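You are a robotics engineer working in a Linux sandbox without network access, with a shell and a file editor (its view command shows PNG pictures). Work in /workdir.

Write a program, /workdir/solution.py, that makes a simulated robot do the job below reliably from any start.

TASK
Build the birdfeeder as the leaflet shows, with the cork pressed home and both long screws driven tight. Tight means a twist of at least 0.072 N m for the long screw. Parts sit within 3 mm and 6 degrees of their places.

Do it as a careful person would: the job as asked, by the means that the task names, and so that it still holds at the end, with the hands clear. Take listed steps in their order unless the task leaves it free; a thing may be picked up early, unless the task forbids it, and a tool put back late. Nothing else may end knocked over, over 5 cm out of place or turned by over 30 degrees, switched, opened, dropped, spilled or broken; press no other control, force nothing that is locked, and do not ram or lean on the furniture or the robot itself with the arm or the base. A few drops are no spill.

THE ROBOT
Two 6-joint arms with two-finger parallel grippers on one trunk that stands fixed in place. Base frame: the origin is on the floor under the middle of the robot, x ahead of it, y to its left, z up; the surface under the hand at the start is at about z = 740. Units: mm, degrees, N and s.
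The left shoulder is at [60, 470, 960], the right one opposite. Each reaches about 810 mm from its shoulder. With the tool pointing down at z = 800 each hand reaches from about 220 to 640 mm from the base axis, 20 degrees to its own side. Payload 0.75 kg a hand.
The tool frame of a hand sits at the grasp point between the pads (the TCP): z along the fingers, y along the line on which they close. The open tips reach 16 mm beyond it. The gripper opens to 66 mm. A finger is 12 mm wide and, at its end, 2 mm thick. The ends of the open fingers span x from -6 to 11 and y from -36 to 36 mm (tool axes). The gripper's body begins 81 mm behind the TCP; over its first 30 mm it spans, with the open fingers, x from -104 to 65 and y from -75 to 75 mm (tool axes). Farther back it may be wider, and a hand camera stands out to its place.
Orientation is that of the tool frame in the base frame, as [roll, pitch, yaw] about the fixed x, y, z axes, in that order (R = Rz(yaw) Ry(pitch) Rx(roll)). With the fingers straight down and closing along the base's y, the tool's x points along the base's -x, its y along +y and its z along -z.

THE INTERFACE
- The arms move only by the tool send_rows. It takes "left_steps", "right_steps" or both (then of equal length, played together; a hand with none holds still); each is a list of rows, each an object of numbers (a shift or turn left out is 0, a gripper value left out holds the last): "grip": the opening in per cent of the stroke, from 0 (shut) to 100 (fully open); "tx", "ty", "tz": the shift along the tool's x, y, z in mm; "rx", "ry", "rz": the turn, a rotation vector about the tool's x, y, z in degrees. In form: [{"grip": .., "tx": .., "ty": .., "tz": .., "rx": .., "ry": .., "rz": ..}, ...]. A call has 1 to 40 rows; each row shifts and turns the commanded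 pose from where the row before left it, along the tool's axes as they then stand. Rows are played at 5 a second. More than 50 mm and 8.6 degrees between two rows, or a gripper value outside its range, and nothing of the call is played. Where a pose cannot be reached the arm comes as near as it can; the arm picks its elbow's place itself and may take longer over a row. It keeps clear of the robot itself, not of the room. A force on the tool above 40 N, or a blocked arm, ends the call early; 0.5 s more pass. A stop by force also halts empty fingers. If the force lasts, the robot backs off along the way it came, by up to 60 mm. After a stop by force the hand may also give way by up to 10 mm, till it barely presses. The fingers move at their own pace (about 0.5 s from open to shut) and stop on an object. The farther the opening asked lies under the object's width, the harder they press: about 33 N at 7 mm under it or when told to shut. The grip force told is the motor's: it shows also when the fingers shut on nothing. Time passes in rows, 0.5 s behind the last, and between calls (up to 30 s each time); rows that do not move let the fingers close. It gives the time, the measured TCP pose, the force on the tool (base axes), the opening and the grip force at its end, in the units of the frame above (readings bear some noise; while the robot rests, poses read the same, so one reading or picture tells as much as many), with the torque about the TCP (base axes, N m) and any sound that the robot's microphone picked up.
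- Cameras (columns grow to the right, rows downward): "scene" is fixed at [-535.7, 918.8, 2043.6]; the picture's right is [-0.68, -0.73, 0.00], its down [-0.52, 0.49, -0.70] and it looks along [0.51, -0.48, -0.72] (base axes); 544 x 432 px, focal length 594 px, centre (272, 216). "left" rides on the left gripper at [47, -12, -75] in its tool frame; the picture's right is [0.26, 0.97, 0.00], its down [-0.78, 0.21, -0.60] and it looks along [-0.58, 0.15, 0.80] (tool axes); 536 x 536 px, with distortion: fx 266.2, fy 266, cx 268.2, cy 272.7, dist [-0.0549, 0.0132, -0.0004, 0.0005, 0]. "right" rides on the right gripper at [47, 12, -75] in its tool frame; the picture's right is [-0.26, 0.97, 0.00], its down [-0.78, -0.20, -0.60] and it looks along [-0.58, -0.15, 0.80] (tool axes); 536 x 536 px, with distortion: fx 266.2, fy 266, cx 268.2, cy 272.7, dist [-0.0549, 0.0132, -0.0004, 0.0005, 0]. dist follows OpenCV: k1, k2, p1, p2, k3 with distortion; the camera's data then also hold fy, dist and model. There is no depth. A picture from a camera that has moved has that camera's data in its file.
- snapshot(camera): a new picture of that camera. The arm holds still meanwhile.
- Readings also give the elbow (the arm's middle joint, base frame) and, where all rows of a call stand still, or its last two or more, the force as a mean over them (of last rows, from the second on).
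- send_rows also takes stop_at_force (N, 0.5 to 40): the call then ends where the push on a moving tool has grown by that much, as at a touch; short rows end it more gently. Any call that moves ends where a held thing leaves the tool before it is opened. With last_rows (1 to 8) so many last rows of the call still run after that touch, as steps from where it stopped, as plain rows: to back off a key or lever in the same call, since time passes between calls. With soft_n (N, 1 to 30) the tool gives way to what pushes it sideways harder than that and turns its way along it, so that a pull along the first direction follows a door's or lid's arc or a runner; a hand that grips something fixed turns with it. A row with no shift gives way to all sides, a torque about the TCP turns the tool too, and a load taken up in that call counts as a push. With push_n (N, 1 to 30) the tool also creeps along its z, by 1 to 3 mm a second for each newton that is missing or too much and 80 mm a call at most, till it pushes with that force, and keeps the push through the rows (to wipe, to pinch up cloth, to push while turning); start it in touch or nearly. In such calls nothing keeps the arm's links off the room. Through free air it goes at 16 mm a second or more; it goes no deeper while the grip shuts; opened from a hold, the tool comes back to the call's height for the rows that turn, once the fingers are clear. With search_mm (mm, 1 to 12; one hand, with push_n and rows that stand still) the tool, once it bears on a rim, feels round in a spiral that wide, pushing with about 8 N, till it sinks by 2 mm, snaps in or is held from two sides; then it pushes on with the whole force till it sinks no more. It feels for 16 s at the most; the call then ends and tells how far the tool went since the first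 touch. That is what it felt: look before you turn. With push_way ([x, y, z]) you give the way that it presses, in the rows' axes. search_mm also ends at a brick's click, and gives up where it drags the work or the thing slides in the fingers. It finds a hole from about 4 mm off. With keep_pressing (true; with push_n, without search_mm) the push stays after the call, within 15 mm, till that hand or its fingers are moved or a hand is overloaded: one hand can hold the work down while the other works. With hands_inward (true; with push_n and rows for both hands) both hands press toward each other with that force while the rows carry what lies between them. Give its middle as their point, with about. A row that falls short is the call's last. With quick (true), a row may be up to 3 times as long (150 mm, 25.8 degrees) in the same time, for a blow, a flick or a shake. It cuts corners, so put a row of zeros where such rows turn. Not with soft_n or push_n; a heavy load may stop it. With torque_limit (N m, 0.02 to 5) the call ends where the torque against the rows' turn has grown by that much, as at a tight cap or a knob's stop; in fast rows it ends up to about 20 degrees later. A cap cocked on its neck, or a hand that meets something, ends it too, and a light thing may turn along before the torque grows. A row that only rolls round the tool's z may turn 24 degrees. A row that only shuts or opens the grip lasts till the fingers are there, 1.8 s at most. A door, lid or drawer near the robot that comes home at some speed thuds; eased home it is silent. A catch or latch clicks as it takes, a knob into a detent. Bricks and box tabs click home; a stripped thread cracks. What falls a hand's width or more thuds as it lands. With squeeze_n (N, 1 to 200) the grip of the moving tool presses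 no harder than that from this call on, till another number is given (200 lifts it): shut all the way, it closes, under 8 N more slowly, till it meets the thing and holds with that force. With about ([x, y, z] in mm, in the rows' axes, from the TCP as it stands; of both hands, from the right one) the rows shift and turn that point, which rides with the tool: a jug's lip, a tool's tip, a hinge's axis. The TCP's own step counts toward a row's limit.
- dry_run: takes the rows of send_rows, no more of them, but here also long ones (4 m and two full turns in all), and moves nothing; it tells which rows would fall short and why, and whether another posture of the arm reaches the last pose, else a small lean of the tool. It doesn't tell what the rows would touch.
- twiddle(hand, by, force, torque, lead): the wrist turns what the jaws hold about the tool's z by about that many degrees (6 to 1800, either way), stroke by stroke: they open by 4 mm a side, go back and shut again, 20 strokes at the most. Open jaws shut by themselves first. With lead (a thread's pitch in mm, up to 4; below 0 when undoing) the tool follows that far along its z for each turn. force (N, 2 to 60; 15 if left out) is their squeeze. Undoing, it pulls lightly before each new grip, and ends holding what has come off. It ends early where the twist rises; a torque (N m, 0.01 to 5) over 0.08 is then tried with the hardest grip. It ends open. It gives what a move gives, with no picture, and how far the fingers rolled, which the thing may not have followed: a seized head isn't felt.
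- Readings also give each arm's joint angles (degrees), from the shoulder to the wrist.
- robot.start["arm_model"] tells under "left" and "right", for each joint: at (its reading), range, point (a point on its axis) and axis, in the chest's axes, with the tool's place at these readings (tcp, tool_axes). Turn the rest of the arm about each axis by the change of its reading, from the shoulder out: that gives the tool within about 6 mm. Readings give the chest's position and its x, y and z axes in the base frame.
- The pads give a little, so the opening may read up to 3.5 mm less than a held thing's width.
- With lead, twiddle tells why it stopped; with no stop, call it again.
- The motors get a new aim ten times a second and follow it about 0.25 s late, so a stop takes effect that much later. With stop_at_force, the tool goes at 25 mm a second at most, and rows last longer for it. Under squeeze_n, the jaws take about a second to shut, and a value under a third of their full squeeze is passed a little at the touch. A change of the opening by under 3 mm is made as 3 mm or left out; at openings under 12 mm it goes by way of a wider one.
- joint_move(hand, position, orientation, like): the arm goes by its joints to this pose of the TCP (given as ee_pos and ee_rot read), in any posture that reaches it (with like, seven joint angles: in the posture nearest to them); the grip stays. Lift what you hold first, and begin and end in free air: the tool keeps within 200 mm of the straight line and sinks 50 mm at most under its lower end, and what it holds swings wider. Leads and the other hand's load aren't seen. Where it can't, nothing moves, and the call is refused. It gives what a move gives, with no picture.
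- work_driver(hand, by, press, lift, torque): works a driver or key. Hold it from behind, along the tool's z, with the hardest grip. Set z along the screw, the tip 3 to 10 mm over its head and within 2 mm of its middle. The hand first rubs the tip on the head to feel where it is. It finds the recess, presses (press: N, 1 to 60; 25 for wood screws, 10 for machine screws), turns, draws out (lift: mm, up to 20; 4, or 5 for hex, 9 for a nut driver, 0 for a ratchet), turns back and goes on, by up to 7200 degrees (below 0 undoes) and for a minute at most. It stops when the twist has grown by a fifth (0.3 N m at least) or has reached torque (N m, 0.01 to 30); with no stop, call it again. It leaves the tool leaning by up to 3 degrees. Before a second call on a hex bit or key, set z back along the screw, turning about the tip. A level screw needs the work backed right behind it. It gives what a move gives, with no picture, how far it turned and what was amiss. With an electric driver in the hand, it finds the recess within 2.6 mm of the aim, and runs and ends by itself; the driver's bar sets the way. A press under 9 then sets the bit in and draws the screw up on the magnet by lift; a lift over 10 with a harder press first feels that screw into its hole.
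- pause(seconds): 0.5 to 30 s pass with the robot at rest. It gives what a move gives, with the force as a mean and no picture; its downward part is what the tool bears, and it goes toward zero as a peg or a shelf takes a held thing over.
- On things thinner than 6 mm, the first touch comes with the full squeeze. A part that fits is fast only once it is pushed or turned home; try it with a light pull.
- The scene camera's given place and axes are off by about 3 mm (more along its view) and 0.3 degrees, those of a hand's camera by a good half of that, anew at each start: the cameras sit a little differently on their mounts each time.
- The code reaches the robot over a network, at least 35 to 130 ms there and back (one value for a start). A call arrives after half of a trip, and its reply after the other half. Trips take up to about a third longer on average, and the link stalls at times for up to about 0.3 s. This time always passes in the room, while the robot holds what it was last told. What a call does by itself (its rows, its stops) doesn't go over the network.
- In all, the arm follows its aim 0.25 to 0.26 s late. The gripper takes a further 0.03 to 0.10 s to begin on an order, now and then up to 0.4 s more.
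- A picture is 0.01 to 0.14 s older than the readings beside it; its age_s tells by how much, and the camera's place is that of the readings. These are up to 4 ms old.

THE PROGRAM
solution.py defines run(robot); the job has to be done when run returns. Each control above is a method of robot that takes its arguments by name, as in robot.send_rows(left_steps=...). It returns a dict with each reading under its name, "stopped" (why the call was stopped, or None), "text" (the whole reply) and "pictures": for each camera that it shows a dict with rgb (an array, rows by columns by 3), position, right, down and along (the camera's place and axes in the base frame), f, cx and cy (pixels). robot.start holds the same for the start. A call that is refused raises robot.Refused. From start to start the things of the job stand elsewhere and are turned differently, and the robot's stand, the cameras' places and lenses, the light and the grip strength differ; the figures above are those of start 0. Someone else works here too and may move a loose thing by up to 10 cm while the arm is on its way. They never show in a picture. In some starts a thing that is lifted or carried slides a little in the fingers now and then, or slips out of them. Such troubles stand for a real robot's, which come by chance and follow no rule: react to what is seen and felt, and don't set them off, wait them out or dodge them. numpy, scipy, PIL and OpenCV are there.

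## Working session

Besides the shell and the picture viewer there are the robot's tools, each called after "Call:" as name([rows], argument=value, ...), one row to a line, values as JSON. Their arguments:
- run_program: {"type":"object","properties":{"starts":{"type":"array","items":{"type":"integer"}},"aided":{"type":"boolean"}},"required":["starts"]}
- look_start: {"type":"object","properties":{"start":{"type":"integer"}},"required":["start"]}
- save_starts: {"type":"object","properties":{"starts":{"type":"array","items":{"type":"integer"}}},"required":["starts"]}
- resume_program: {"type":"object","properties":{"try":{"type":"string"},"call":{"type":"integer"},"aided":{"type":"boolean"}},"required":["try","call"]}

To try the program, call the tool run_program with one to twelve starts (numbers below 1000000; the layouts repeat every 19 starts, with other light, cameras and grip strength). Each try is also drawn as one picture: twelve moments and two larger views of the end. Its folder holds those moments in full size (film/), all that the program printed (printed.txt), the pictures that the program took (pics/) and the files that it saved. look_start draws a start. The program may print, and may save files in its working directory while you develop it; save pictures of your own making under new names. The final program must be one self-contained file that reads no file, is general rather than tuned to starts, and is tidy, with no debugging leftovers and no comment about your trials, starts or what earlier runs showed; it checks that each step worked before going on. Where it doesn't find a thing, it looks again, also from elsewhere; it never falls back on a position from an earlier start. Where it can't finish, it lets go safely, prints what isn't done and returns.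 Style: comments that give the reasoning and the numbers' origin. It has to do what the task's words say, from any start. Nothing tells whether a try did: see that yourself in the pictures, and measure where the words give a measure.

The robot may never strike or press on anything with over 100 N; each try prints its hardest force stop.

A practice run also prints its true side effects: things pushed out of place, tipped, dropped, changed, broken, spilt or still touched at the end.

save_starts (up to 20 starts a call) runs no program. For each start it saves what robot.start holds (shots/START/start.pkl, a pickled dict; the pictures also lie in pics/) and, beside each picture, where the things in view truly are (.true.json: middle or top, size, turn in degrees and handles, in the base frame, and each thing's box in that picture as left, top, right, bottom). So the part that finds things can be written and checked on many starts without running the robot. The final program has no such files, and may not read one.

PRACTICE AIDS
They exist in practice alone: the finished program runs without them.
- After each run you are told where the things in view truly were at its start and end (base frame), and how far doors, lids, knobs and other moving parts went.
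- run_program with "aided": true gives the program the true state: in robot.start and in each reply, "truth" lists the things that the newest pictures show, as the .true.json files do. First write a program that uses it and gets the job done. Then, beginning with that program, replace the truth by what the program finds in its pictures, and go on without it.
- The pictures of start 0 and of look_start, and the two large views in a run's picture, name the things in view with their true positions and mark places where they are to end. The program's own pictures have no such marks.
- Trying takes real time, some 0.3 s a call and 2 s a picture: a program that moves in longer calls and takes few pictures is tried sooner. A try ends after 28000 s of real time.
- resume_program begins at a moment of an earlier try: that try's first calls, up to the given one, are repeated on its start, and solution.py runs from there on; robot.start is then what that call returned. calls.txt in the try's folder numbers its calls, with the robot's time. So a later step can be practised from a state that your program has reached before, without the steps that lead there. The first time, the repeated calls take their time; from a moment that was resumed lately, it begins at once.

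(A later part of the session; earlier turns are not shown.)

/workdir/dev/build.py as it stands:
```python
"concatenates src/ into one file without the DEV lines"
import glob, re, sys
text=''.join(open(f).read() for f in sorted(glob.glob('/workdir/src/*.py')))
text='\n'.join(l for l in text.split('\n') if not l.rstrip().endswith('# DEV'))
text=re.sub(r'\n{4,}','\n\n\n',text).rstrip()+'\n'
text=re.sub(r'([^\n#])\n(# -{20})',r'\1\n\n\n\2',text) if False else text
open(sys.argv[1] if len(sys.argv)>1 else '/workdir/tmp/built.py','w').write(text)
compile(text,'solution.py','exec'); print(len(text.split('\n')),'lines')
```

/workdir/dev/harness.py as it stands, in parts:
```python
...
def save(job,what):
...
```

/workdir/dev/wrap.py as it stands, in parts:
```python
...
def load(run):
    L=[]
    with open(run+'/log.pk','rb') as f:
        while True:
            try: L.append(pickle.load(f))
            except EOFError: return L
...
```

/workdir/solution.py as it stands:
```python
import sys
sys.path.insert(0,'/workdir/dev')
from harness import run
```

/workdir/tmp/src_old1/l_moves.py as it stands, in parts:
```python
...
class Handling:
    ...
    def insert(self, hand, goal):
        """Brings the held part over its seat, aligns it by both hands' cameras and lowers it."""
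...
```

```bash
cd /workdir; cat src/k_plan.py
```

```text
# ----------------------------------------------------------------------------
# Plans: which hand takes a thing by which grasp, so that it can also put it in its place.
# ----------------------------------------------------------------------------
HOVER = 22.0   # mm over the entry at which a carried part is first measured
LOOK = 55.0    # mm farther back than just clear, from where a thing is first looked at


class Grasp:
    """T: the tool in the thing's frame; the fingers meet it at the point, `beyond` mm behind their ends.
    size: its width there. depth: how far the fingers must draw back to be clear of it. A flat thing
    that is taken askew is held by two edges only: that does for setting it aside, not for seating it."""

    def __init__(self, point, yaw, pitch, roll, size, opening, depth, cost=0.0, beyond=0.0, round_=False):
        self.contact = TIP - beyond * EZ
        self.T = pose(point, facing(yaw, pitch, roll)) @ pose(-self.contact)
        self.size, self.opening, self.depth = size, opening, depth / math.cos(pitch * DEG)
        self.cost = cost + (pitch / 28) ** 2 + (roll / (16 if round_ else 6)) ** 2
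        self.rough = abs(roll) > 6 and not round_

    def holds(self, width):
        """The opening reads up to 3.5 mm less than a held thing's width."""
        return max(self.size - (12 if self.rough else 4.5), 0.6) < width < self.size + 3


@functools.lru_cache(None)
def grasps(kind, odd=0):
    """The usual grasps lie on a grid of hand angles. For tight places there are as many odd ones as asked for,
    drawn from between its lines, with the fingers less wide open. The fingers' ends are 10 mm wide, so a
    pitched hand is raised by 5 mm times the pitch's sine."""
    random = np.random.default_rng(odd)

    def both(*values):
        return sorted({s * value for value in values for s in SIGNS})

    def each(*choices):
        """Lists stand for ranges, tuples for alternatives."""
        if not odd:
            return itertools.product(*choices)
        return zip(*(random.uniform(c[0], c[-1], odd) if isinstance(c, list) else random.choice(c, odd) for c in choices))

    def sin(degrees):
        return abs(math.sin(degrees * DEG))

    around, spare = both(*range(0, 181, 30)), [0, 6] if odd else [0]
    if kind is BASE:
        return ([Grasp((x, s * 71, 18.5 + 5 * sin(pitch)), yaw, pitch, 0, 8, 22, 18)
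                 for x, s, yaw, pitch in each(both(0, 45), SIGNS, (0, 180), both(0, 15, 30))]
                + [Grasp((s * 106, y, 18.5 + 5 * sin(pitch)), yaw, pitch, 0, 8, 22, 18)
                   for y, s, yaw, pitch in each(both(30), SIGNS, (90, 270), both(0, 15, 30))])
    if kind is WEDGE:
        # Rolled by over 12 degrees, the upper finger would meet the slope and ride up on it.
        return [Grasp((x, 0, max(7.3, 2 + (27.5 - less / 2) * sin(roll)) + 5 * sin(pitch)), yaw, pitch, roll, 40, 52 - less, 34,
                      cost=abs(x) / 10)
                for x, yaw, pitch, roll, less in each(both(0, 32), (0, 180), both(0, 10, 20, 30, 40), both(0, 4, 8, 12), spare)]
    if kind is PERCH:
        # The lower finger must stay off the table, which leaves less of it beyond the perch's axis.
        return [Grasp((x, 0, 0), yaw, pitch, roll, 12, opening, 18, cost=max(2 - beyond, 0) ** 2 + abs(x) / 30,
                      beyond=beyond, round_=True)
                for x, yaw, pitch, roll in each(both(75 if odd else 0), (0, 180), both(0, 12, 24), both(0, 8, 16, 24, 32))
                for opening in [max(24 - abs(roll) / 3.5, 17)]
                for beyond in [min(3.5, 5.3 - (opening / 2 + 1.5) * sin(roll) - 5 * sin(pitch))]]
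    if kind is GABLE:
        return [Grasp((0, 0, 76), yaw, pitch, roll, 18, 36 - less, 33)
                for yaw, pitch, roll, less in each((90, 270), both(0, 10, 20, 30), both(0, 5), spare)]
    if kind is PANE:
        return [Grasp((0, 0, 50), yaw, pitch, 0, 3, 20, 27) for yaw, pitch in each((0, 180), both(0, 15, 30))]
    if kind is ROOF:
        return [Grasp((0, 0, 32 + 5 * sin(pitch)), yaw, pitch, roll, 44, 58 - less, 19)
                for yaw, pitch, roll, less in each((0, 180), both(0, 12, 24, 34), both(0, 4), spare)]
    if kind is CORK:
        # A hand that leans far to reach it has to get past its axis, or the pads squeeze it out.
        return [Grasp((0, 0, 13.5 + 5 * sin(pitch)), yaw, pitch, roll, 34, 49 - less, 19, beyond=max(abs(pitch) - 36, 0) / 4)
                for yaw, pitch, roll, less in each(around, both(0, 12, 24, 36, 45), both(10 if odd else 0), spare)]
    if kind is HANGER:
        # By the ring's faces; or by its rim, which lets the hand lean across the hanger as well.
        return ([Grasp((0, 0, 39.5 + 5 * sin(pitch)), yaw, pitch, 0, 4.8, 22, 31)
                 for yaw, pitch in each((0, 180), both(0, 12, 24, 36, 45))]
                + [Grasp((0, 0, 49.7), yaw, pitch, roll, 25, 40 - less, 28, cost=3, round_=True,
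                         beyond=min(7, 9.5 - (21.5 - less / 2) * sin(roll)))
                   for yaw, pitch, roll, less in each((90, 270), both(12, 24, 36, 45), both(20 if odd else 0), spare)])
    if kind is SCREW:
        # From the side, under the head, so that the pads hold the shaft itself; and with the camera on the
        # lower side, since from above a finger hides the shaft.
        return [Grasp((0, 0, 108), yaw, pitch * s, 0, 4, 24, 22, cost=8 * (s < 0) - 2, beyond=7)
                for yaw, pitch, s in each(around, [40, 55], SIGNS)]
    # The driver, by its pads; from right behind, unless only a leaning hand can draw it out.
    return [Grasp((0, 0, 138 + abs(pitch) / 3), yaw, pitch, 0, 42, 64, 90, cost=abs(pitch) / 4)
            for pitch, yaw in each([0] if not odd else both(16), (-90, 90))]


def likenesses(kind):
    """The turns of a thing that make no difference to it."""
    if kind is PERCH:
        return [pose(axes=turn(EZ, yaw) @ turn(EX, roll)) for yaw in (0, 180) for roll in range(-32, 33, 8)]
    return [flat(0, 0, 0, yaw) for yaw in range(0, 360, max(kind.symmetry, 30))]


# Seats leave half a millimetre of play and the arms scatter by more, so a part goes in as by hand: tilted
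# and off to one side, one corner first, which then slides to the seat's wall and leads the rest. The
# arm's springiness keeps the forces at a few newtons.
# For each kind: its long axis, the height below which it is safely in, and its poses over the seat as
# (shift along, shift across at the low end and at the high end, height of each end, roll in degrees).
STROKES = {
    WEDGE: (EX, 3.8, ((3, 2.5, 2.5, 12, 19, 3), (3, 2.5, 2.5, 5.5, 12.5, 3), (-3, 2.5, 2.5, 5.5, 12.5, 3),
                      (-2, 2.5, 2.5, 2, 2, 3), (-1, -3, -3, 2, 2, 3), (0, 0, 0, 0, 0, 0))),
    PERCH: (EX, 5.0, ((3.5, 0, 0, 13, 22, 0), (3.5, 0, 0, 4, 13, 0), (-3.5, 0, 0, 4, 13, 0), (-2, 0, 0, 1, 2, 0),
                      (0, 0, 0, 0, 0, 0))),
    GABLE: (EY, 3.0, ((3, 2.5, 2.5, 12, 19.5, 3), (3, 2.5, 2.5, 6, 13.5, 3), (3, -3, -3, 5.5, 13, 3),
                      (-3, -1, -1, 5, 12.5, 1.5), (-2, 0, 0, 2, 4, 0), (0, 0, 0, -2, -2, 0))),
    # A gable leans outward under a tenth of a newton and falls back by itself. So each end of a pane is
    # lowered clear of its gable, pushed against the face beside the groove, and swept sideways till the
    # groove falls onto it. The first end pushes its gable 7 mm out of the way to let the second down.
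    PANE: (EX, 63.0, ((9, 3.5, 3.5, 78, 92, 0), (9, 3.5, 3.5, 63, 80, 0), (2, 3.5, 3.5, 63, 80, 0), (2, -3.5, 0, 63, 80, 0),
                      (-8, 0, 4, 62, 79, 0), (-8, 0, 4, 60, 62, 0), (-1, 0, 4, 60, 61, 0), (-1, 0, -4, 60, 60, 0),
                      (0, 0, 0, 57, 57, 0))),
}


@functools.lru_cache(None)
def stroke(kind, sign):
    """The part's poses in its seat's frame; the sign tells which end goes first."""
    axis, _, rows = STROKES[kind]
    along, across, length = sign * axis, np.cross(EZ, axis), 2 * kind.shape.half @ axis
    poses = []
    for shift, low_y, high_y, low_z, high_z, roll in rows:
        low, high = across * low_y + EZ * low_z, across * high_y + EZ * high_z
        axes = turn(np.cross(along, high - low), 1 / DEG / length) @ turn(np.cross(across, EZ), roll)
        poses.append(pose(shift * along + (low + high) / 2, axes))
    return poses


class Goal:
    """Where a thing is let go: `short` mm over the pose T, after it has come down by `entry`.
    seat: that place in the base's frame, if it is one of the feeder's. kept: a tool is not let go there."""

    def __init__(self, T, entry, seat=None, likeness=np.eye(4), short=0.0, cost=0.0, kept=False):
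        self.T, self.entry, self.seat, self.likeness, self.short = T, entry, seat, likeness, short
        self.cost, self.kept = cost, kept


def strain(hand, T):
    """A cost for a stretched arm, which sags, and for a wrist near straight or far rolled, which swings."""
    span = np.linalg.norm(T[:3, 3] - WRIST * T[:3, 2] - hand.shoulder)
    q = hand.joints_for(T) if span < REACH + 5 else None
    if q is None:
        return math.inf
    return (max(span - 550, 0) / 30) ** 2 + (max(30 - q[4], 0) / 12) ** 2 + (max(abs(q[3]) - 60, 0) / 30) ** 2


def lift_of(thing):
    """The first move with a thing: up, right out of the feeder if it sticks in that, and outward too if it
    lies at the stand's edge."""
    kind, lift = thing.kind, thing.kind.lift
    if isinstance(thing.parent, Thing) and thing.parent.kind is BASE:
        lift = max(SEATS[kind][0][2, 3] + kind.entry + 10 - thing.T[2, 3], 25)
    return lift * EZ + max(195 - thing.pose()[0, 3], 0) * EX


class Planner:
    """For one hand, in the room as it is; the other arm will make way."""

    def __init__(self, bench, hand, thing):
        self.hand, self.thing, self.memory = hand, thing, {}
        self.before, self.after = bench.space(hand, postures=[]), bench.space(hand, [thing], postures=[])

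    def crowding(self, space, legs):
        """legs: (tool pose or None, opening, load)."""
        cost = 0.0
        for T, width, load in legs:
            q = None if T is None else self.hand.joints_for(T)
            cost += math.inf if q is None else space.crowding(q, width, load)
            if cost == math.inf:
                break
        return cost

    def taking(self, grasp):
        if grasp not in self.memory:
            hand, T = self.hand, self.thing.pose() @ grasp.T
            cost = self.crowding(self.before, [(T, grasp.opening, ())] + [
                (hand.standoff(T, grasp.depth + more), width, ())
                for more, width in ((0, grasp.opening), (LOOK / 2, (grasp.opening + OPENING) / 2), (LOOK, OPENING))])
            if cost < math.inf:
                lifted = shifted(T, lift_of(self.thing))
                cost += self.crowding(self.after, [(lifted, grasp.size, ())]) + max(strain(hand, lifted) - strain(hand, T), 0)
            self.memory[grasp] = cost
        return self.memory[grasp]

    def candidates(self, odd, limit):
        """(Cost, grasp) for the grasps within reach; of the odd ones only the 25 that take the thing best."""
        costs = [(grasp.cost + strain(self.hand, self.thing.pose() @ grasp.T), grasp) for grasp in grasps(self.thing.kind, odd)]
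        costs = sorted((option for option in costs if option[0] < limit), key=lambda option: option[0])
        if not odd:
            return costs
        kept = []
        for cost, grasp in costs:
            if cost < limit and cost + self.taking(grasp) < limit:
                kept = sorted(kept + [(cost, grasp)], key=lambda option: option[0] + self.taking(option[1]))[:25]
                limit = kept[-1][0] + self.taking(kept[-1][1]) if len(kept) == 25 else limit
        return kept

    def placing(self, grasp, held, goal):
        # A thing that is already held, and lower than was meant, has to go somewhere: it may drop 3 mm.
        T = shifted(goal.T @ held, (goal.short + 3 * (self.hand.held is self.thing)) * EZ)
        key = (np.rint(T[:3] * (20, 20, 20, 1)) + 0.0).tobytes()
        if key not in self.memory:
            opening, load = min(grasp.opening, grasp.size + 10), [(self.thing.shape, inv(held))]
            legs = [(T, opening, ()), (shifted(goal.T @ held, (goal.entry + HOVER) * EZ), grasp.size, load)]
            if not goal.kept:
                legs.append((self.hand.standoff(T, grasp.depth + 10), opening, ()))
            self.memory[key] = self.crowding(self.after, legs)
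            if goal.seat is not None and self.thing.kind in STROKES:
                start, tool = goal.T @ inv(goal.likeness), goal.likeness @ held
                self.memory[key] += min(max(strain(self.hand, start @ move @ tool) for move in stroke(self.thing.kind, sign))
                                        for sign in SIGNS) / 2
        return self.memory[key]


def plan(bench, thing, goals, limit):
    """The hand, grasp and goal of least cost, or None. A thing that is held already keeps its grasp. The
    odd grasps come in where the usual ones cost over 10, and ten times as many where none takes the thing."""
    holder = thing.parent if thing.parent in bench.hands else None
    planners, best = [Planner(bench, hand, thing) for hand in ([holder] if holder else bench.hands)], None
    for odd in (0, 2000, 20000):
        options = []
        for planner in planners:
            hand = planner.hand
            for cost, grasp in [(0, hand.grasp)] if holder else planner.candidates(odd, limit):
                held = inv(thing.T) if holder else grasp.T
                for goal in goals:
                    if goal.seat is None or not grasp.rough:
                        hover = shifted(goal.T @ held, (goal.entry + HOVER) * EZ)
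                        swing = angle_between(hover[:3, 0], (thing.pose() @ held)[:3, 0]) / 400
                        options.append((cost + goal.cost + strain(hand, hover) + swing, planner, grasp, held, goal))
        for cost, planner, grasp, held, goal in sorted(options, key=lambda option: option[0]):
            if cost >= limit:
                break
            cost += 0 if holder else planner.taking(grasp)
            if cost < limit:
                cost += planner.placing(grasp, held, goal)
            if cost < limit:
                best, limit = (planner.hand, grasp, goal), cost
        if holder or limit <= 10 or odd and options:
            break
    if best: note('plan', thing.kind.name, best[0].name, 'cost', float(limit), 'grasp', tw(inv(DOWN_T) @ best[1].T)[3:], 'odd' * (best[1] not in grasps(thing.kind, 0)), 'goal', best[2].T[:3, 3], yaw_of(best[2].T), best[2].short)  # DEV
    return best


def watch_points(bench, watcher, thing, T, anchor, postures=None):
    """(The doubt in mm that it leaves, joint angles), best first, for each place from which a hand's camera
    shows a thing at the pose T against the anchor that it goes into. If the other hand holds the thing,
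    that one will take up the postures, and its own picture counts too."""
    hand = bench.other(watcher)
    space = bench.space(watcher, postures=postures)
    tool = T @ inv(thing.T) if postures else hand.pose()
    others = [(t.shape, t.pose()) for t in bench.things
              if t is not thing and t is not anchor and np.linalg.norm((t.pose() - T)[:2, 3]) < 280]
    subjects = [(thing.shape, T), (anchor.shape, anchor.pose())]
    # What counts is the end that goes in. But of a screw in its hole only the head shows, at a known height.
    sunk = thing.kind is SCREW and not postures
    corners = apply(T, thing.shape.corners)
    heights = corners[:, 2] * (-1 if sunk else 1)
    foot = corners[heights < heights.min() + 7]
    moves = np.vstack([np.c_[np.eye(3), -skew(point)] * [[1], [1], [0.5]] for point in foot]) / math.sqrt(len(foot))

    def information(point, gripper):
        back, doubt = inv(point.pose()), 0
        for (shape, at), other in zip(subjects, subjects[::-1]):
            rows = point.visible(shape, back @ at, [(s, back @ To) for s, To in others + gripper + [other]], stride=3)
            weight = np.diag((spread((5, 5, 0.1), 0.01) if sunk and shape is thing.shape else spread(5, 5)) ** -2.0)
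            if len(rows) > 3:
                edges = Edges(point.lens, rows, back @ at, 3 * shape.step)
                # Some 0.4 of the edges in sight are found, and too few make no match.
                weight = weight + edges.J.T @ (edges.weights(0.4)[:, None] * edges.J) * (4 * 0.4 * edges.share.sum() > FEWEST)
            doubt = doubt + adjoint(at) @ np.linalg.inv(weight) @ adjoint(at).T
        return np.linalg.inv(doubt)

    own = information(Viewpoint(hand, postures[0], hand.width), []) if postures else 0
    point, camera = Viewpoint(watcher, watcher.q, OPENING), watcher.camera_on_hand()
    # The picture is freest some 12 degrees above its middle.
    sight = camera[:3, :3] @ (0, -math.sin(12 * DEG), math.cos(12 * DEG))
    candidates = [watcher.q] + [
        watcher.joints_for(pose(foot.mean(0) + 10 * EZ, facing(yaw, pitch)) @ pose(-distance * sight - camera[:3, 3]), margin=8)
        for yaw, pitch, distance in itertools.product(range(0, 360, 30), (15, 33, 50), (145, 175) if sunk else (180, 250, 320))]
    rated = []
    for point.q in candidates:
        if point.q is not None and point.q[4] > 15 and space.room(point.q, OPENING, enough=30) >= (30 if postures else BERTH):
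            doubt = moves @ np.linalg.inv(own + information(point, [(hand.gripper(), tool)])) @ moves.T
            effort = 1 + np.abs(point.q - watcher.q).max() / 1000 + 0.15 * (point.q is not watcher.q)
            rated.append(((math.sqrt(np.trace(doubt)) + 0.15) * effort, point.q))
    note('watch', watcher.name, len(rated), np.sort([r[0] for r in rated])[:3])  # DEV
    return sorted(rated, key=lambda rating: rating[0])
```

```bash
cd /workdir; cp -r src bak/src_060; python dev/build.py /workdir/solution.py; cp solution.py bak/solution_060.py; wc solution.py; grep -n "DEV\|note(\|checkpoint\|record(\|open(" solution.py | head; python -c "
import ast,sys
s=open('solution.py').read(); t=ast.parse(s)
print(max(len(l) for l in s.split('\n')))
names={n.id for n in ast.walk(t) if isinstance(n,ast.Name) and isinstance(n.ctx,ast.Load)}|{n.attr for n in ast.walk(t) if isinstance(n,ast.Attribute) and isinstance(n.ctx,ast.Load)}
for n in ast.walk(t):
    if isinstance(n,(ast.FunctionDef,ast.ClassDef)) and n.name not in names: print('unused',n.name)
    if isinstance(n,ast.Name) and isinstance(n.ctx,ast.Store) and n.id not in names: print('unused var',n.id)
    if isinstance(n,ast.Attribute) and isinstance(n.ctx,ast.Store) and n.attr not in names: print('unused attr',n.attr)
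"
```

```text
2840 lines
  2839  20066 154036 solution.py
547:    DEVIATIONS = np.r_[0.7, 0.7, 0.7, 2.5, 2.5, 2.5, [0.12] * 6, spread(4, 0.2), spread(1.5, 0.2), WANDER]
553:        belief.enter(self, self.DEVIATIONS)
141
unused var _
unused var _
unused var _
unused var _
unused var _
unused var _
unused var _
unused var _
unused var _
unused var _
unused var _
unused var _
unused var _
unused var _
unused var _
unused var _
unused var _
unused var _
unused var _
unused var _
unused var _
```

Call:
run_program(starts=[200,201,202,203,204,205])

```text
start 200: the program ran to its end; ended at 1331 s after 535 calls; force stops 0; side effects: none; picture: runs/060_start200/film.png
truly, at the start (base frame, mm): feeder base middle [477.0, 77.0, 754.0], turned 103.0 degrees; seed wedge middle [285.0, 160.0, 756.0], turned -95.0 degrees; feeder gable middle [541.0, 487.0, 790.0], turned -107.0 degrees; clear pane middle [460.0, 315.0, 782.0], turned -90.0 degrees; feeder perch middle [254.0, 378.0, 746.0], turned -105.0 degrees; feeder gable middle [423.0, 447.0, 790.0], turned -86.0 degrees; clear pane middle [520.0, 315.0, 782.0], turned -90.0 degrees; feeder perch middle [349.0, 340.0, 756.0], turned -90.0 degrees; green feeder roof middle [300.0, -227.0, 761.0], turned -96.0 degrees; feeder hanger middle [461.0, -195.0, 771.0], turned -98.0 degrees; filler cork middle [288.0, -9.0, 752.0], turned -72.0 degrees; long screw middle [530.0, -110.0, 812.0], turned -90.0 degrees; long screw middle [530.0, -160.0, 812.0], turned -90.0 degrees; electric cross screwdriver middle [529.0, -282.0, 899.0], turned -90.0 degrees; way bar (green end pushed in: it drives in; red: o middle [524.0, -282.0, 848.0], slid to 5.0 (shut -5.0, open 5.0); cross screwdriver middle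 [530.0, -366.0, 841.0], turned -90.0 degrees
truly, at the end (base frame, mm): feeder base middle [340.0, -159.0, 754.0], turned 90.0 degrees; seed wedge middle [340.0, -158.0, 772.0], turned -90.0 degrees; feeder gable middle [340.0, -83.0, 806.0], turned -90.0 degrees; feeder perch middle [246.0, -157.0, 756.0], turned -90.0 degrees; feeder gable middle [340.0, -233.0, 806.0], turned 90.0 degrees; clear pane middle [304.0, -158.0, 812.0], turned -90.0 degrees; feeder perch middle [434.0, -158.0, 756.0], turned -90.0 degrees; green feeder roof middle [340.0, -158.0, 853.0], turned -90.0 degrees; feeder hanger middle [341.0, -158.0, 905.0], turned -90.0 degrees; filler cork middle [340.0, -158.0, 874.0], turned -73.0 degrees; long screw middle [340.0, -234.0, 815.0], turned 127.0 degrees; long screw middle [341.0, -84.0, 815.0], turned -122.0 degrees; cross screwdriver middle [530.0, -366.0, 841.0], turned -90.0 degrees; electric cross screwdriver middle [530.0, -281.0, 899.0], turned -90.0 degrees; way bar (green end pushed in: it drives in; red: o middle [525.0, -282.0, 848.0], slid to 5.0 (shut -5.0, open 5.0); electric cross screwdriver shaft middle [530.0, -282.0, 795.0], turned to -4997.1 degrees (shut 0.0, open 360.0)
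truly, parts that move: way bar (green end pushed in: it drives in; red: o slides from -5 (shut) to 5 (open) mm: 5 at the start, 5 to 5 on the way, 5 at the end; electric cross screwdriver shaft turns from 0 (shut) to 360 (open) degrees: 0 at the start, -4997.1 to 0 on the way, -4997.1 at the end
The birdfeeder is built.

start 201: the program ran to its end; ended at 1300 s after 527 calls; force stops 0; side effects: none; picture: runs/060_start201/film.png
truly, at the start (base frame, mm): feeder base middle [470.0, -36.0, 754.0], turned -95.0 degrees; seed wedge middle [270.0, -22.0, 756.0], turned -121.0 degrees; feeder gable middle [457.0, 403.0, 790.0], turned -81.0 degrees; clear pane middle [460.0, 215.0, 782.0], turned -90.0 degrees; feeder perch middle [257.0, 184.0, 746.0], turned -83.0 degrees; feeder gable middle [317.0, 401.0, 790.0], turned -65.0 degrees; clear pane middle [520.0, 215.0, 782.0], turned -90.0 degrees; feeder perch middle [400.0, 238.0, 746.0], turned -87.0 degrees; green feeder roof middle [387.0, -292.0, 761.0], turned -99.0 degrees; feeder hanger middle [637.0, -126.0, 771.0], turned 76.0 degrees; filler cork middle [262.0, -120.0, 752.0], turned -20.0 degrees; long screw middle [530.0, -210.0, 812.0], turned -90.0 degrees; long screw middle [530.0, -260.0, 812.0], turned -90.0 degrees; electric cross screwdriver middle [529.0, -383.0, 899.0], turned -90.0 degrees; leaflet middle [725.0, 274.0, 873.0], turned -88.0 degrees; cross screwdriver middle [530.0, -466.0, 841.0], turned -90.0 degrees
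truly, at the end (base frame, mm): feeder base middle [337.0, -158.0, 754.0], turned -92.0 degrees; seed wedge middle [337.0, -158.0, 772.0], turned 88.0 degrees; feeder gable middle [340.0, -83.0, 806.0], turned -92.0 degrees; feeder perch middle [243.0, -154.0, 756.0], turned -92.0 degrees; feeder gable middle [334.0, -233.0, 806.0], turned 88.0 degrees; clear pane middle [302.0, -156.0, 812.0], turned -93.0 degrees; feeder perch middle [431.0, -161.0, 756.0], turned -92.0 degrees; green feeder roof middle [338.0, -157.0, 853.0], turned -92.0 degrees; feeder hanger middle [338.0, -157.0, 905.0], turned 87.0 degrees; filler cork middle [338.0, -157.0, 874.0], turned -23.0 degrees; long screw middle [334.0, -233.0, 815.0], turned -140.0 degrees; long screw middle [340.0, -83.0, 815.0], turned -109.0 degrees; electric cross screwdriver middle [527.0, -381.0, 899.0], turned -90.0 degrees; cross screwdriver middle [530.0, -466.0, 841.0], turned -90.0 degrees; way bar (green end pushed in: it drives in; red: o middle [523.0, -382.0, 848.0], slid to 5.0 (shut -5.0, open 5.0); electric cross screwdriver shaft middle [530.0, -382.0, 795.0], turned to -4742.1 degrees (shut 0.0, open 360.0)
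truly, parts that move: way bar (green end pushed in: it drives in; red: o slides from -5 (shut) to 5 (open) mm: 5 at the start, 5 to 5 on the way, 5 at the end; electric cross screwdriver shaft turns from 0 (shut) to 360 (open) degrees: 0 at the start, -4742.1 to 0 on the way, -4742.1 at the end
The birdfeeder is built.

start 202: the program ran to its end; ended at 1355 s after 537 calls; force stops 0; side effects: none; picture: runs/060_start202/film.png
truly, at the start (base frame, mm): feeder base middle [390.0, -54.0, 754.0], turned 6.0 degrees; seed wedge middle [208.0, 50.0, 756.0], turned -88.0 degrees; feeder gable middle [468.0, 411.0, 790.0], turned -69.0 degrees; clear pane middle [410.0, 215.0, 782.0], turned -90.0 degrees; feeder perch middle [336.0, 221.0, 746.0], turned -93.0 degrees; feeder gable middle [340.0, 433.0, 790.0], turned -107.0 degrees; clear pane middle [470.0, 215.0, 782.0], turned -90.0 degrees; feeder perch middle [299.0, 240.0, 756.0], turned -90.0 degrees; green feeder roof middle [276.0, -347.0, 761.0], turned -109.0 degrees; feeder hanger middle [641.0, -254.0, 771.0], turned 92.0 degrees; filler cork middle [231.0, -81.0, 752.0], turned -57.0 degrees; long screw middle [480.0, -210.0, 812.0], turned -90.0 degrees; long screw middle [480.0, -260.0, 812.0], turned -90.0 degrees; leaflet middle [663.0, 132.0, 873.0], turned -86.0 degrees; electric cross screwdriver middle [479.0, -383.0, 899.0], turned -90.0 degrees; way bar (green end pushed in: it drives in; red: o middle [474.0, -383.0, 848.0], slid to 5.0 (shut -5.0, open 5.0)
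truly, at the end (base frame, mm): feeder base middle [342.0, -164.0, 754.0], turned 88.0 degrees; seed wedge middle [342.0, -165.0, 772.0], turned -92.0 degrees; feeder gable middle [345.0, -89.0, 806.0], turned -92.0 degrees; feeder perch middle [247.0, -160.0, 756.0], turned -92.0 degrees; feeder gable middle [339.0, -239.0, 806.0], turned 88.0 degrees; clear pane middle [306.0, -162.0, 812.0], turned -92.0 degrees; feeder perch middle [436.0, -167.0, 756.0], turned -92.0 degrees; green feeder roof middle [342.0, -164.0, 853.0], turned -92.0 degrees; feeder hanger middle [343.0, -164.0, 905.0], turned 88.0 degrees; filler cork middle [342.0, -164.0, 874.0], turned -59.0 degrees; long screw middle [344.0, -89.0, 815.0], turned -124.0 degrees; long screw middle [339.0, -239.0, 815.0], turned -139.0 degrees; electric cross screwdriver middle [482.0, -385.0, 899.0], turned -91.0 degrees; cross screwdriver middle [480.0, -466.0, 841.0], turned -90.0 degrees; way bar (green end pushed in: it drives in; red: o middle [476.0, -384.0, 849.0], slid to 5.0 (shut -5.0, open 5.0); electric cross screwdriver shaft middle [480.0, -383.0, 795.0], turned to -4885.1 degrees (shut 0.0, open 360.0)
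truly, parts that move: way bar (green end pushed in: it drives in; red: o slides from -5 (shut) to 5 (open) mm: 5 at the start, 5 to 5 on the way, 5 at the end; electric cross screwdriver shaft turns from 0 (shut) to 360 (open) degrees: 0 at the start, -4885.1 to 0 on the way, -4885.1 at the end
The birdfeeder is built.

start 203: the program ran to its end; ended at 1235 s after 512 calls; force stops 0; side effects: none; picture: runs/060_start203/film.png
truly, at the start (base frame, mm): feeder base middle [473.0, -37.0, 754.0], turned 101.0 degrees; seed wedge middle [296.0, 30.0, 756.0], turned -96.0 degrees; feeder gable middle [604.0, 326.0, 790.0], turned -97.0 degrees; clear pane middle [460.0, 215.0, 782.0], turned -90.0 degrees; feeder perch middle [229.0, 250.0, 746.0], turned -95.0 degrees; feeder gable middle [436.0, 354.0, 790.0], turned -91.0 degrees; clear pane middle [520.0, 215.0, 782.0], turned -90.0 degrees; feeder perch middle [381.0, 217.0, 746.0], turned -97.0 degrees; green feeder roof middle [296.0, -336.0, 761.0], turned -93.0 degrees; feeder hanger middle [447.0, -276.0, 771.0], turned -97.0 degrees; filler cork middle [253.0, -65.0, 752.0], turned -87.0 degrees; long screw middle [530.0, -210.0, 812.0], turned -90.0 degrees; long screw middle [530.0, -260.0, 812.0], turned -90.0 degrees; electric cross screwdriver middle [529.0, -382.0, 899.0], turned -90.0 degrees; cross screwdriver middle [530.0, -466.0, 841.0], turned -90.0 degrees
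truly, at the end (base frame, mm): feeder base middle [314.0, -150.0, 754.0], turned 78.0 degrees; feeder gable middle [330.0, -77.0, 806.0], turned -102.0 degrees; feeder perch middle [406.0, -170.0, 756.0], turned -102.0 degrees; feeder gable middle [299.0, -223.0, 806.0], turned 78.0 degrees; feeder perch middle [222.0, -129.0, 756.0], turned -102.0 degrees; green feeder roof middle [314.0, -150.0, 853.0], turned -102.0 degrees; feeder hanger middle [314.0, -150.0, 905.0], turned -103.0 degrees; filler cork middle [314.0, -150.0, 874.0], turned -98.0 degrees; long screw middle [330.0, -77.0, 815.0], turned -131.0 degrees; electric cross screwdriver middle [528.0, -384.0, 899.0], turned -90.0 degrees; cross screwdriver middle [530.0, -466.0, 841.0], turned -90.0 degrees; way bar (green end pushed in: it drives in; red: o middle [524.0, -384.0, 848.0], slid to 5.0 (shut -5.0, open 5.0); electric cross screwdriver shaft middle [530.0, -383.0, 795.0], turned to -4852.2 degrees (shut 0.0, open 360.0)
truly, parts that move: way bar (green end pushed in: it drives in; red: o slides from -5 (shut) to 5 (open) mm: 5 at the start, 5 to 5 on the way, 5 at the end; electric cross screwdriver shaft turns from 0 (shut) to 360 (open) degrees: 0 at the start, -4852.2 to 0 on the way, -4852.2 at the end
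The birdfeeder is built.

start 204: the program ran to its end; ended at 1333 s after 535 calls; force stops 0; side effects: none; picture: runs/060_start204/film.png
truly, at the start (base frame, mm): feeder base middle [429.0, -16.0, 754.0], turned -81.0 degrees; seed wedge middle [247.0, -9.0, 756.0], turned -103.0 degrees; feeder gable middle [532.0, 421.0, 790.0], turned -55.0 degrees; clear pane middle [460.0, 215.0, 782.0], turned -90.0 degrees; feeder perch middle [250.0, 210.0, 746.0], turned -73.0 degrees; feeder gable middle [264.0, 389.0, 790.0], turned -87.0 degrees; clear pane middle [520.0, 215.0, 782.0], turned -90.0 degrees; feeder perch middle [379.0, 245.0, 746.0], turned -91.0 degrees; green feeder roof middle [303.0, -339.0, 761.0], turned -97.0 degrees; feeder hanger middle [446.0, -258.0, 771.0], turned -83.0 degrees; filler cork middle [592.0, 11.0, 752.0], turned -2.0 degrees; long screw middle [530.0, -210.0, 812.0], turned -90.0 degrees; long screw middle [530.0, -260.0, 812.0], turned -90.0 degrees; electric cross screwdriver middle [529.0, -382.0, 899.0], turned -90.0 degrees; cross screwdriver middle [530.0, -466.0, 841.0], turned -90.0 degrees
truly, at the end (base frame, mm): feeder base middle [331.0, -163.0, 754.0], turned -95.0 degrees; seed wedge middle [331.0, -163.0, 772.0], turned -95.0 degrees; feeder gable middle [338.0, -89.0, 806.0], turned -95.0 degrees; feeder perch middle [237.0, -155.0, 756.0], turned -95.0 degrees; feeder gable middle [325.0, -238.0, 806.0], turned 85.0 degrees; clear pane middle [295.0, -159.0, 812.0], turned -95.0 degrees; feeder perch middle [425.0, -170.0, 756.0], turned -95.0 degrees; green feeder roof middle [332.0, -163.0, 853.0], turned -95.0 degrees; feeder hanger middle [332.0, -163.0, 905.0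], turned 85.0 degrees; filler cork middle [332.0, -163.0, 874.0], turned -6.0 degrees; long screw middle [337.0, -89.0, 815.0], turned -139.0 degrees; long screw middle [325.0, -238.0, 815.0], turned -97.0 degrees; electric cross screwdriver middle [533.0, -383.0, 899.0], turned -91.0 degrees; cross screwdriver middle [530.0, -466.0, 841.0], turned -90.0 degrees; way bar (green end pushed in: it drives in; red: o middle [526.0, -383.0, 849.0], slid to 5.0 (shut -5.0, open 5.0); electric cross screwdriver shaft middle [530.0, -383.0, 795.0], turned to -4782.5 degrees (shut 0.0, open 360.0)
truly, parts that move: way bar (green end pushed in: it drives in; red: o slides from -5 (shut) to 5 (open) mm: 5 at the start, 5 to 5 on the way, 5 at the end; electric cross screwdriver shaft turns from 0 (shut) to 360 (open) degrees: 0 at the start, -4782.5 to 0 on the way, -4782.5 at the end
The birdfeeder is built.

start 205: the program ran to its end; ended at 1379 s after 561 calls; force stops 0; side effects: none; picture: runs/060_start205/film.png
truly, at the start (base frame, mm): feeder base middle [537.0, 51.0, 754.0], turned -4.0 degrees; seed wedge middle [289.0, 132.0, 756.0], turned -87.0 degrees; feeder gable middle [651.0, 432.0, 790.0], turned -80.0 degrees; clear pane middle [510.0, 315.0, 782.0], turned -90.0 degrees; feeder perch middle [275.0, 340.0, 746.0], turned -89.0 degrees; feeder gable middle [509.0, 474.0, 790.0], turned -100.0 degrees; clear pane middle [570.0, 315.0, 782.0], turned -90.0 degrees; feeder perch middle [445.0, 295.0, 746.0], turned -94.0 degrees; green feeder roof middle [365.0, -224.0, 761.0], turned -92.0 degrees; feeder hanger middle [512.0, -234.0, 771.0], turned 85.0 degrees; filler cork middle [363.0, -7.0, 752.0], turned -125.0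 degrees; long screw middle [580.0, -110.0, 812.0], turned -90.0 degrees; long screw middle [580.0, -160.0, 812.0], turned -90.0 degrees; electric cross screwdriver middle [579.0, -282.0, 899.0], turned -90.0 degrees; way bar (green end pushed in: it drives in; red: o middle [574.0, -282.0, 848.0], slid to 5.0 (shut -5.0, open 5.0); electric cross screwdriver shaft middle [580.0, -282.0, 795.0], turned to 0.0 degrees (shut 0.0, open 360.0)
truly, at the end (base frame, mm): feeder base middle [337.0, -157.0, 754.0], turned 77.0 degrees; seed wedge middle [337.0, -156.0, 772.0], turned -103.0 degrees; feeder gable middle [355.0, -83.0, 806.0], turned -103.0 degrees; feeder perch middle [429.0, -177.0, 756.0], turned -103.0 degrees; feeder gable middle [320.0, -229.0, 806.0], turned 77.0 degrees; clear pane middle [302.0, -147.0, 812.0], turned -103.0 degrees; feeder perch middle [246.0, -134.0, 756.0], turned -103.0 degrees; green feeder roof middle [338.0, -156.0, 853.0], turned -103.0 degrees; feeder hanger middle [338.0, -156.0, 905.0], turned -104.0 degrees; filler cork middle [338.0, -156.0, 874.0], turned -137.0 degrees; long screw middle [355.0, -84.0, 815.0], turned -153.0 degrees; long screw middle [320.0, -230.0, 815.0], turned 124.0 degrees; cross screwdriver middle [580.0, -366.0, 841.0], turned -90.0 degrees; electric cross screwdriver middle [578.0, -284.0, 899.0], turned -90.0 degrees; way bar (green end pushed in: it drives in; red: o middle [574.0, -284.0, 848.0], slid to 5.0 (shut -5.0, open 5.0); electric cross screwdriver shaft middle [580.0, -283.0, 795.0], turned to -4778.0 degrees (shut 0.0, open 360.0)
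truly, parts that move: way bar (green end pushed in: it drives in; red: o slides from -5 (shut) to 5 (open) mm: 5 at the start, 5 to 5 on the way, 5 at the end; electric cross screwdriver shaft turns from 0 (shut) to 360 (open) degrees: 0 at the start, -4778 to 0 on the way, -4778 at the end
putting the driver away: the driver is held up on its way
The birdfeeder is built.
```

View /workdir/runs/060_start203/film.png

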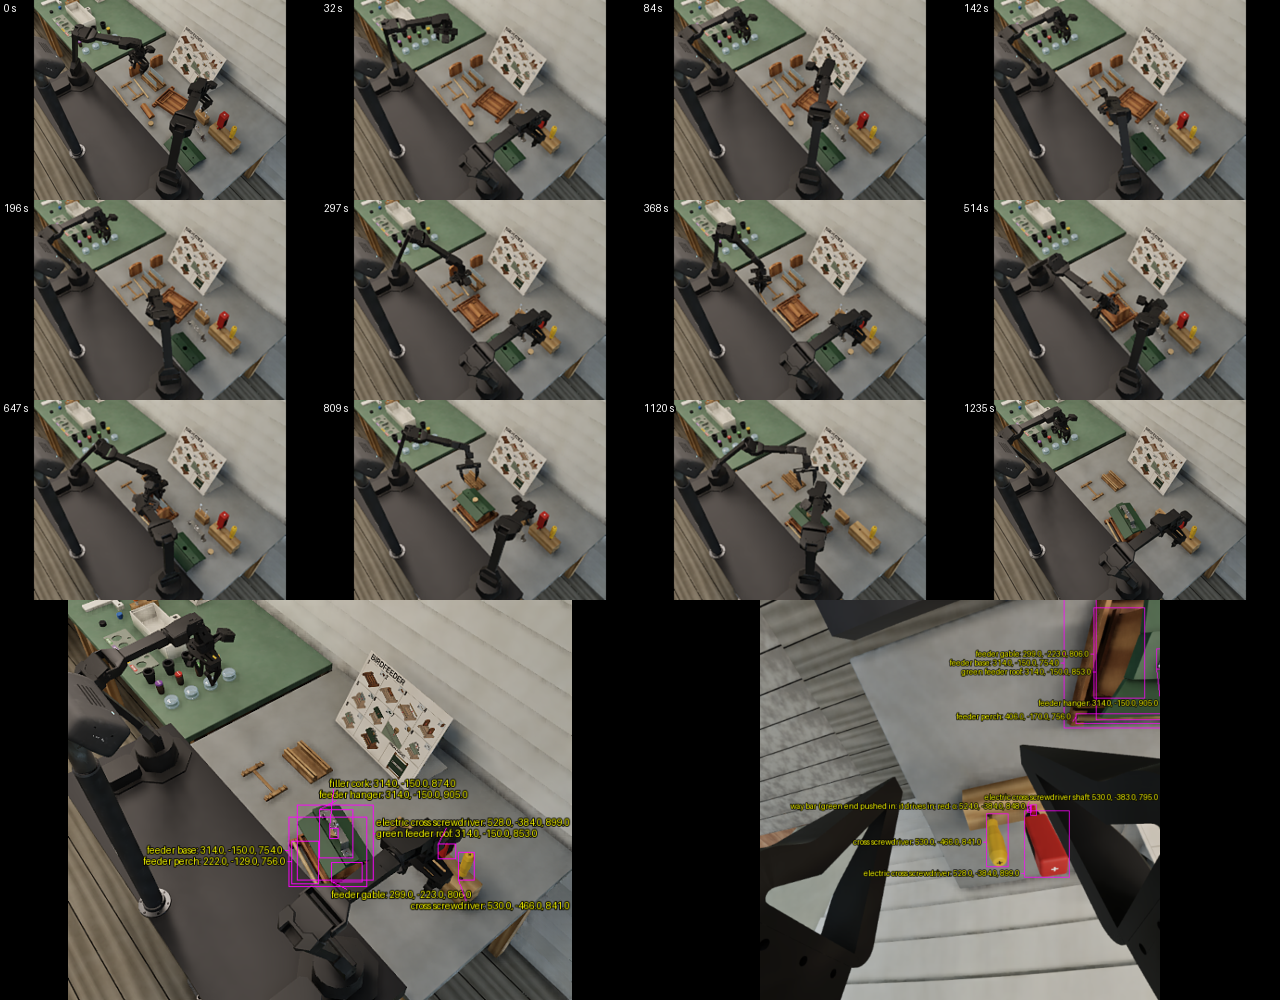

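```bash
cd /workdir; ls runs/060_start203 runs/060_start203/film; ls runs/060_start203/pics | tail -12; tail -50 runs/060_start203/calls.txt | cut -c1-200
```

```text
runs/060_start203:
calls.txt
film
film.png
pics
printed.txt
solution.py

runs/060_start203/film:
00_0s.png
01_32s.png
02_84s.png
03_142s.png
04_196s.png
05_297s.png
06_368s.png
07_514s.png
08_647s.png
09_809s.png
10_1120s.png
11_1235s.png
529_right.json
529_right.png
530_left.json
530_left.png
543_right.json
543_right.png
544_left.json
544_left.png
547_right.json
547_right.png
548_left.json
548_left.png
463 1108.4 s snapshot
464 1108.5 s snapshot
465 1112.0 s send_rows
466 1114.6 s send_rows
467 1117.4 s send_rows
468 1120.0 s send_rows
469 1122.6 s send_rows
470 1123.8 s send_rows
471 1132.0 s send_rows
472 1132.9 s joint_move
473 1139.5 s send_rows
474 1140.4 s joint_move
475 1148.6 s send_rows
476 1148.7 s snapshot
477 1148.8 s snapshot
478 1152.8 s send_rows
479 1154.7 s send_rows
480 1156.6 s send_rows
481 1156.7 s snapshot
482 1156.8 s snapshot
483 1159.7 s send_rows
484 1161.8 s send_rows
485 1163.8 s send_rows
486 1166.3 s send_rows
487 1168.9 s send_rows
488 1171.5 s send_rows
489 1174.1 s send_rows
490 1176.7 s send_rows
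491 1177.9 s send_rows
492 1178.7 s joint_move
493 1185.7 s send_rows
494 1185.8 s snapshot
495 1186.2 s snapshot
496 1189.8 s send_rows
497 1191.8 s send_rows
498 1191.9 s snapshot
499 1192.0 s snapshot
500 1194.5 s send_rows
501 1196.7 s send_rows
502 1199.4 s send_rows
503 1202.0 s send_rows
504 1204.6 s send_rows
505 1207.2 s send_rows
506 1208.0 s send_rows
507 1208.8 s send_rows
508 1214.1 s send_rows
509 1215.1 s send_rows
510 1223.3 s send_rows
511 1232.1 s send_rows
512 1235.2 s send_rows
```

```bash
cd /workdir; ls runs/060_start203/pics | grep png | tr '\n' ' '
```

```text
000_left.png 000_right.png 000_scene.png 006_left.png 009_left.png 012_left.png 014_left.png 017_left.png 019_left.png 022_left.png 024_left.png 030_right.png 034_right.png 037_right.png 041_right.png 045_right.png 047_right.png 052_right.png 054_right.png 063_right.png 066_right.png 067_left.png 070_right.png 071_left.png 076_right.png 077_left.png 082_right.png 083_left.png 087_right.png 089_right.png 095_right.png 099_right.png 105_right.png 109_right.png 112_right.png 121_right.png 124_left.png 126_left.png 132_left.png 139_left.png 140_right.png 142_left.png 143_right.png 146_left.png 147_right.png 153_left.png 154_right.png 158_left.png 161_left.png 167_left.png 174_left.png 175_right.png 178_left.png 179_right.png 181_left.png 182_right.png 187_left.png 188_right.png 192_left.png 194_left.png 198_left.png 200_left.png 201_right.png 204_left.png 205_right.png 207_left.png 208_right.png 213_left.png 214_right.png 217_left.png 220_left.png 224_left.png 230_left.png 231_right.png 233_left.png 234_right.png 238_left.png 239_right.png 245_left.png 246_right.png 249_left.png 251_left.png 256_left.png 260_left.png 261_right.png 263_left.png 264_right.png 267_left.png 268_right.png 277_left.png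 278_right.png 280_left.png 282_left.png 287_left.png 293_left.png 294_right.png 296_left.png 297_right.png 299_left.png 300_right.png 309_left.png 310_right.png 313_right.png 315_right.png 319_right.png 325_right.png 326_left.png 328_right.png 329_left.png 333_right.png 334_left.png 339_right.png 340_left.png 344_right.png 346_right.png 350_right.png 353_right.png 354_left.png 356_right.png 357_left.png 365_right.png 366_left.png 369_right.png 371_right.png 379_left.png 383_right.png 385_right.png 389_right.png 394_right.png 395_left.png 397_right.png 398_left.png 404_right.png 405_left.png 410_right.png 411_left.png 413_right.png 415_right.png 422_left.png 423_right.png 426_left.png 427_right.png 430_left.png 431_right.png 439_left.png 440_right.png 442_right.png 444_right.png 453_left.png 454_right.png 457_left.png 458_right.png 461_left.png 462_right.png 472_left.png 473_right.png 477_left.png 481_left.png 483_left.png 488_left.png 491_right.png 494_right.png 497_right.png 499_right.png 503_right.png 507_right.png 508_left.png 510_right.png 511_left.png 524_right.png 525_left.png 529_right.png 530_left.png 543_right.png 544_left.png 547_right.png 548_left.png 
```

```bash
cd /workdir; cat > dev/endv.py <<'E'
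"python dev/endv.py RUN: the second pane's last pictures and the last pictures of a built-file run"
import sys,glob,os
from PIL import Image, ImageDraw
run=glob.glob('/workdir/runs/'+sys.argv[1]+'*')[0]
pics=sorted(glob.glob(run+'/pics/*.png'))
sel=[p for p in pics if os.path.basename(p)[:3] in sys.argv[2].split(',')] if len(sys.argv)>2 else pics[-8:-4]
S=int(sys.argv[3]) if len(sys.argv)>3 else 500
im=Image.new('RGB',(S*min(3,len(sel)),S*((len(sel)+2)//3)))
for k,p in enumerate(sel):
    a=Image.open(p).convert('RGB').resize((S,S)); ImageDraw.Draw(a).text((5,5),os.path.basename(p),fill='yellow'); im.paste(a,(S*(k%3),S*(k//3)))
im.save('/workdir/tmp/a.png')
E
python dev/endv.py 060_start203 309,310,488,525,544,548 480
```

```text
(no output)
```

View /workdir/tmp/a.png

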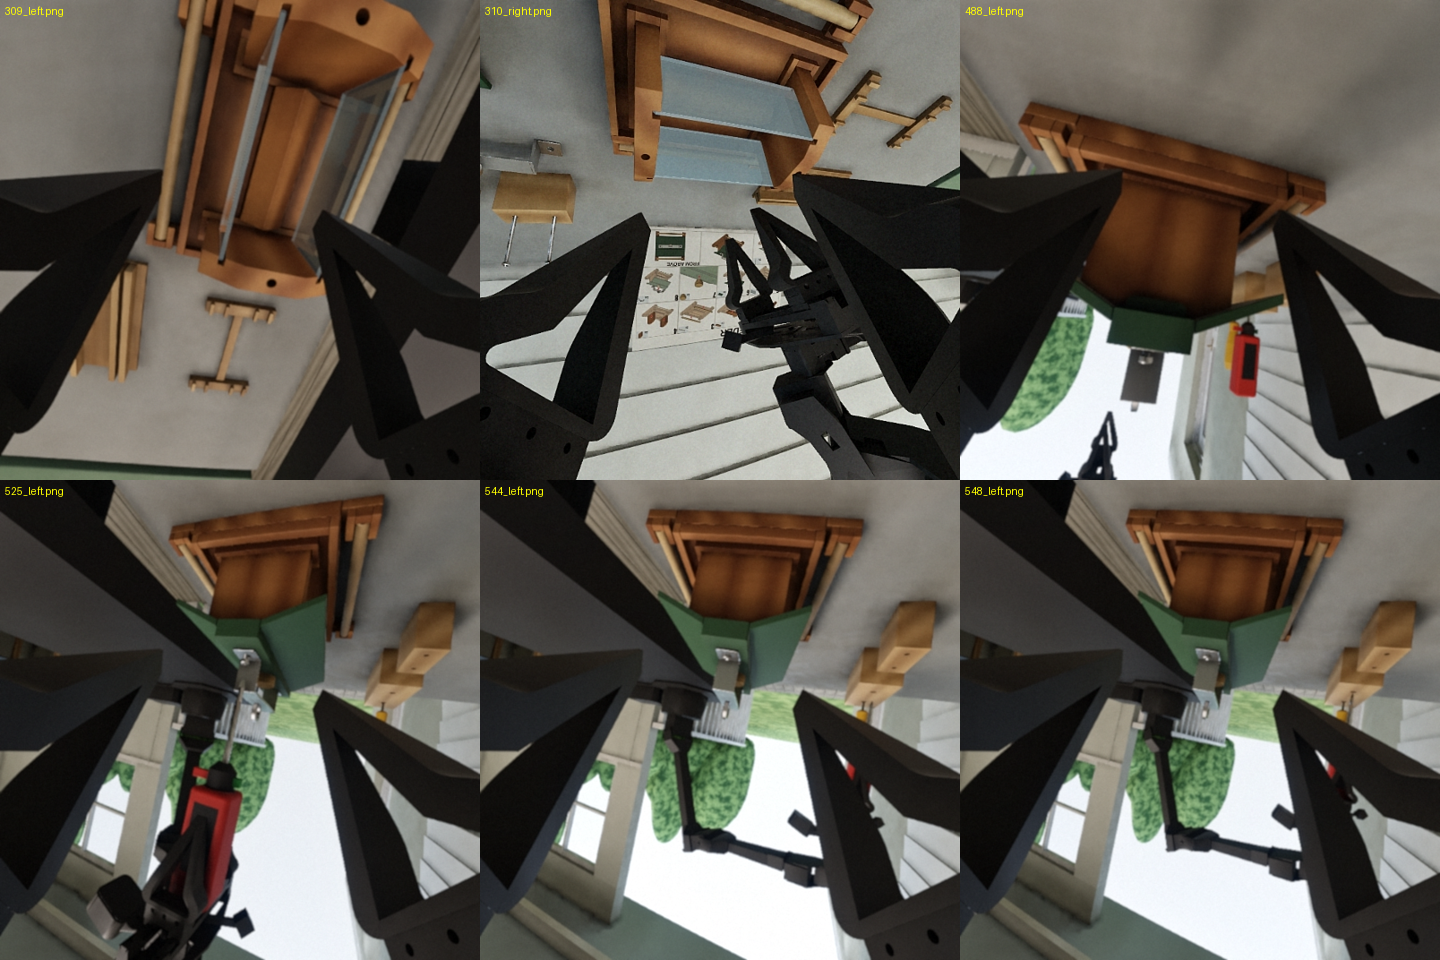

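```bash
cd /workdir; cat > tmp/q.py <<'E'
import sys,glob,numpy as np
sys.path.insert(0,'/workdir/dev')
import wrap as W
n1=n2=0
for run in sorted(glob.glob('runs/0[345]*')):
    try: L=W.load(run)
    except Exception as e: continue
    out=[]
    def yaw(r):
        b=[t for t in r.get('truth',[]) if t['name']=='feeder base']
        return b[0]['yaw'] if b else None
    for n,(name,k,r) in enumerate(L):
        if 'crack' in (r.get('heard') or ''): print('CRACK',run,n)
        if k.get('push_n')==8 and n+1<len(L) and L[n+1][1].get('push_n') is None and r['right_wrist_torque'][2]>0.2:
            ys=[yaw(L[m][2]) for m in (n-2,n,n+1)]
            if None not in ys: out.append((ys[1]-ys[0],ys[2]-ys[1],r['right_wrist_torque'][2]))
    n1+=len(out)
    if any(abs(a)+abs(b)>3 for a,b,c in out): print(run,out)
print(n1)
E
python tmp/q.py; python dev/endv.py 060_start205 $(ls runs/060_start205/pics | grep left.png | tail -9 | cut -c1-3 | tr '\n' ',') 400
```

```text
runs/030_start84 [(0.0, -2.0, 0.51), (0.0, -7.0, 0.3)]
runs/030_start95 [(0.0, -1.0, 0.29), (0.0, -7.0, 0.33)]
runs/055_start164 [(-6.0, -1.0, 0.49), (0.0, 0.0, 0.37)]
runs/059_start185 [(0.0, -1.0, 0.32), (0.0, -28.0, 0.22)]
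173
```

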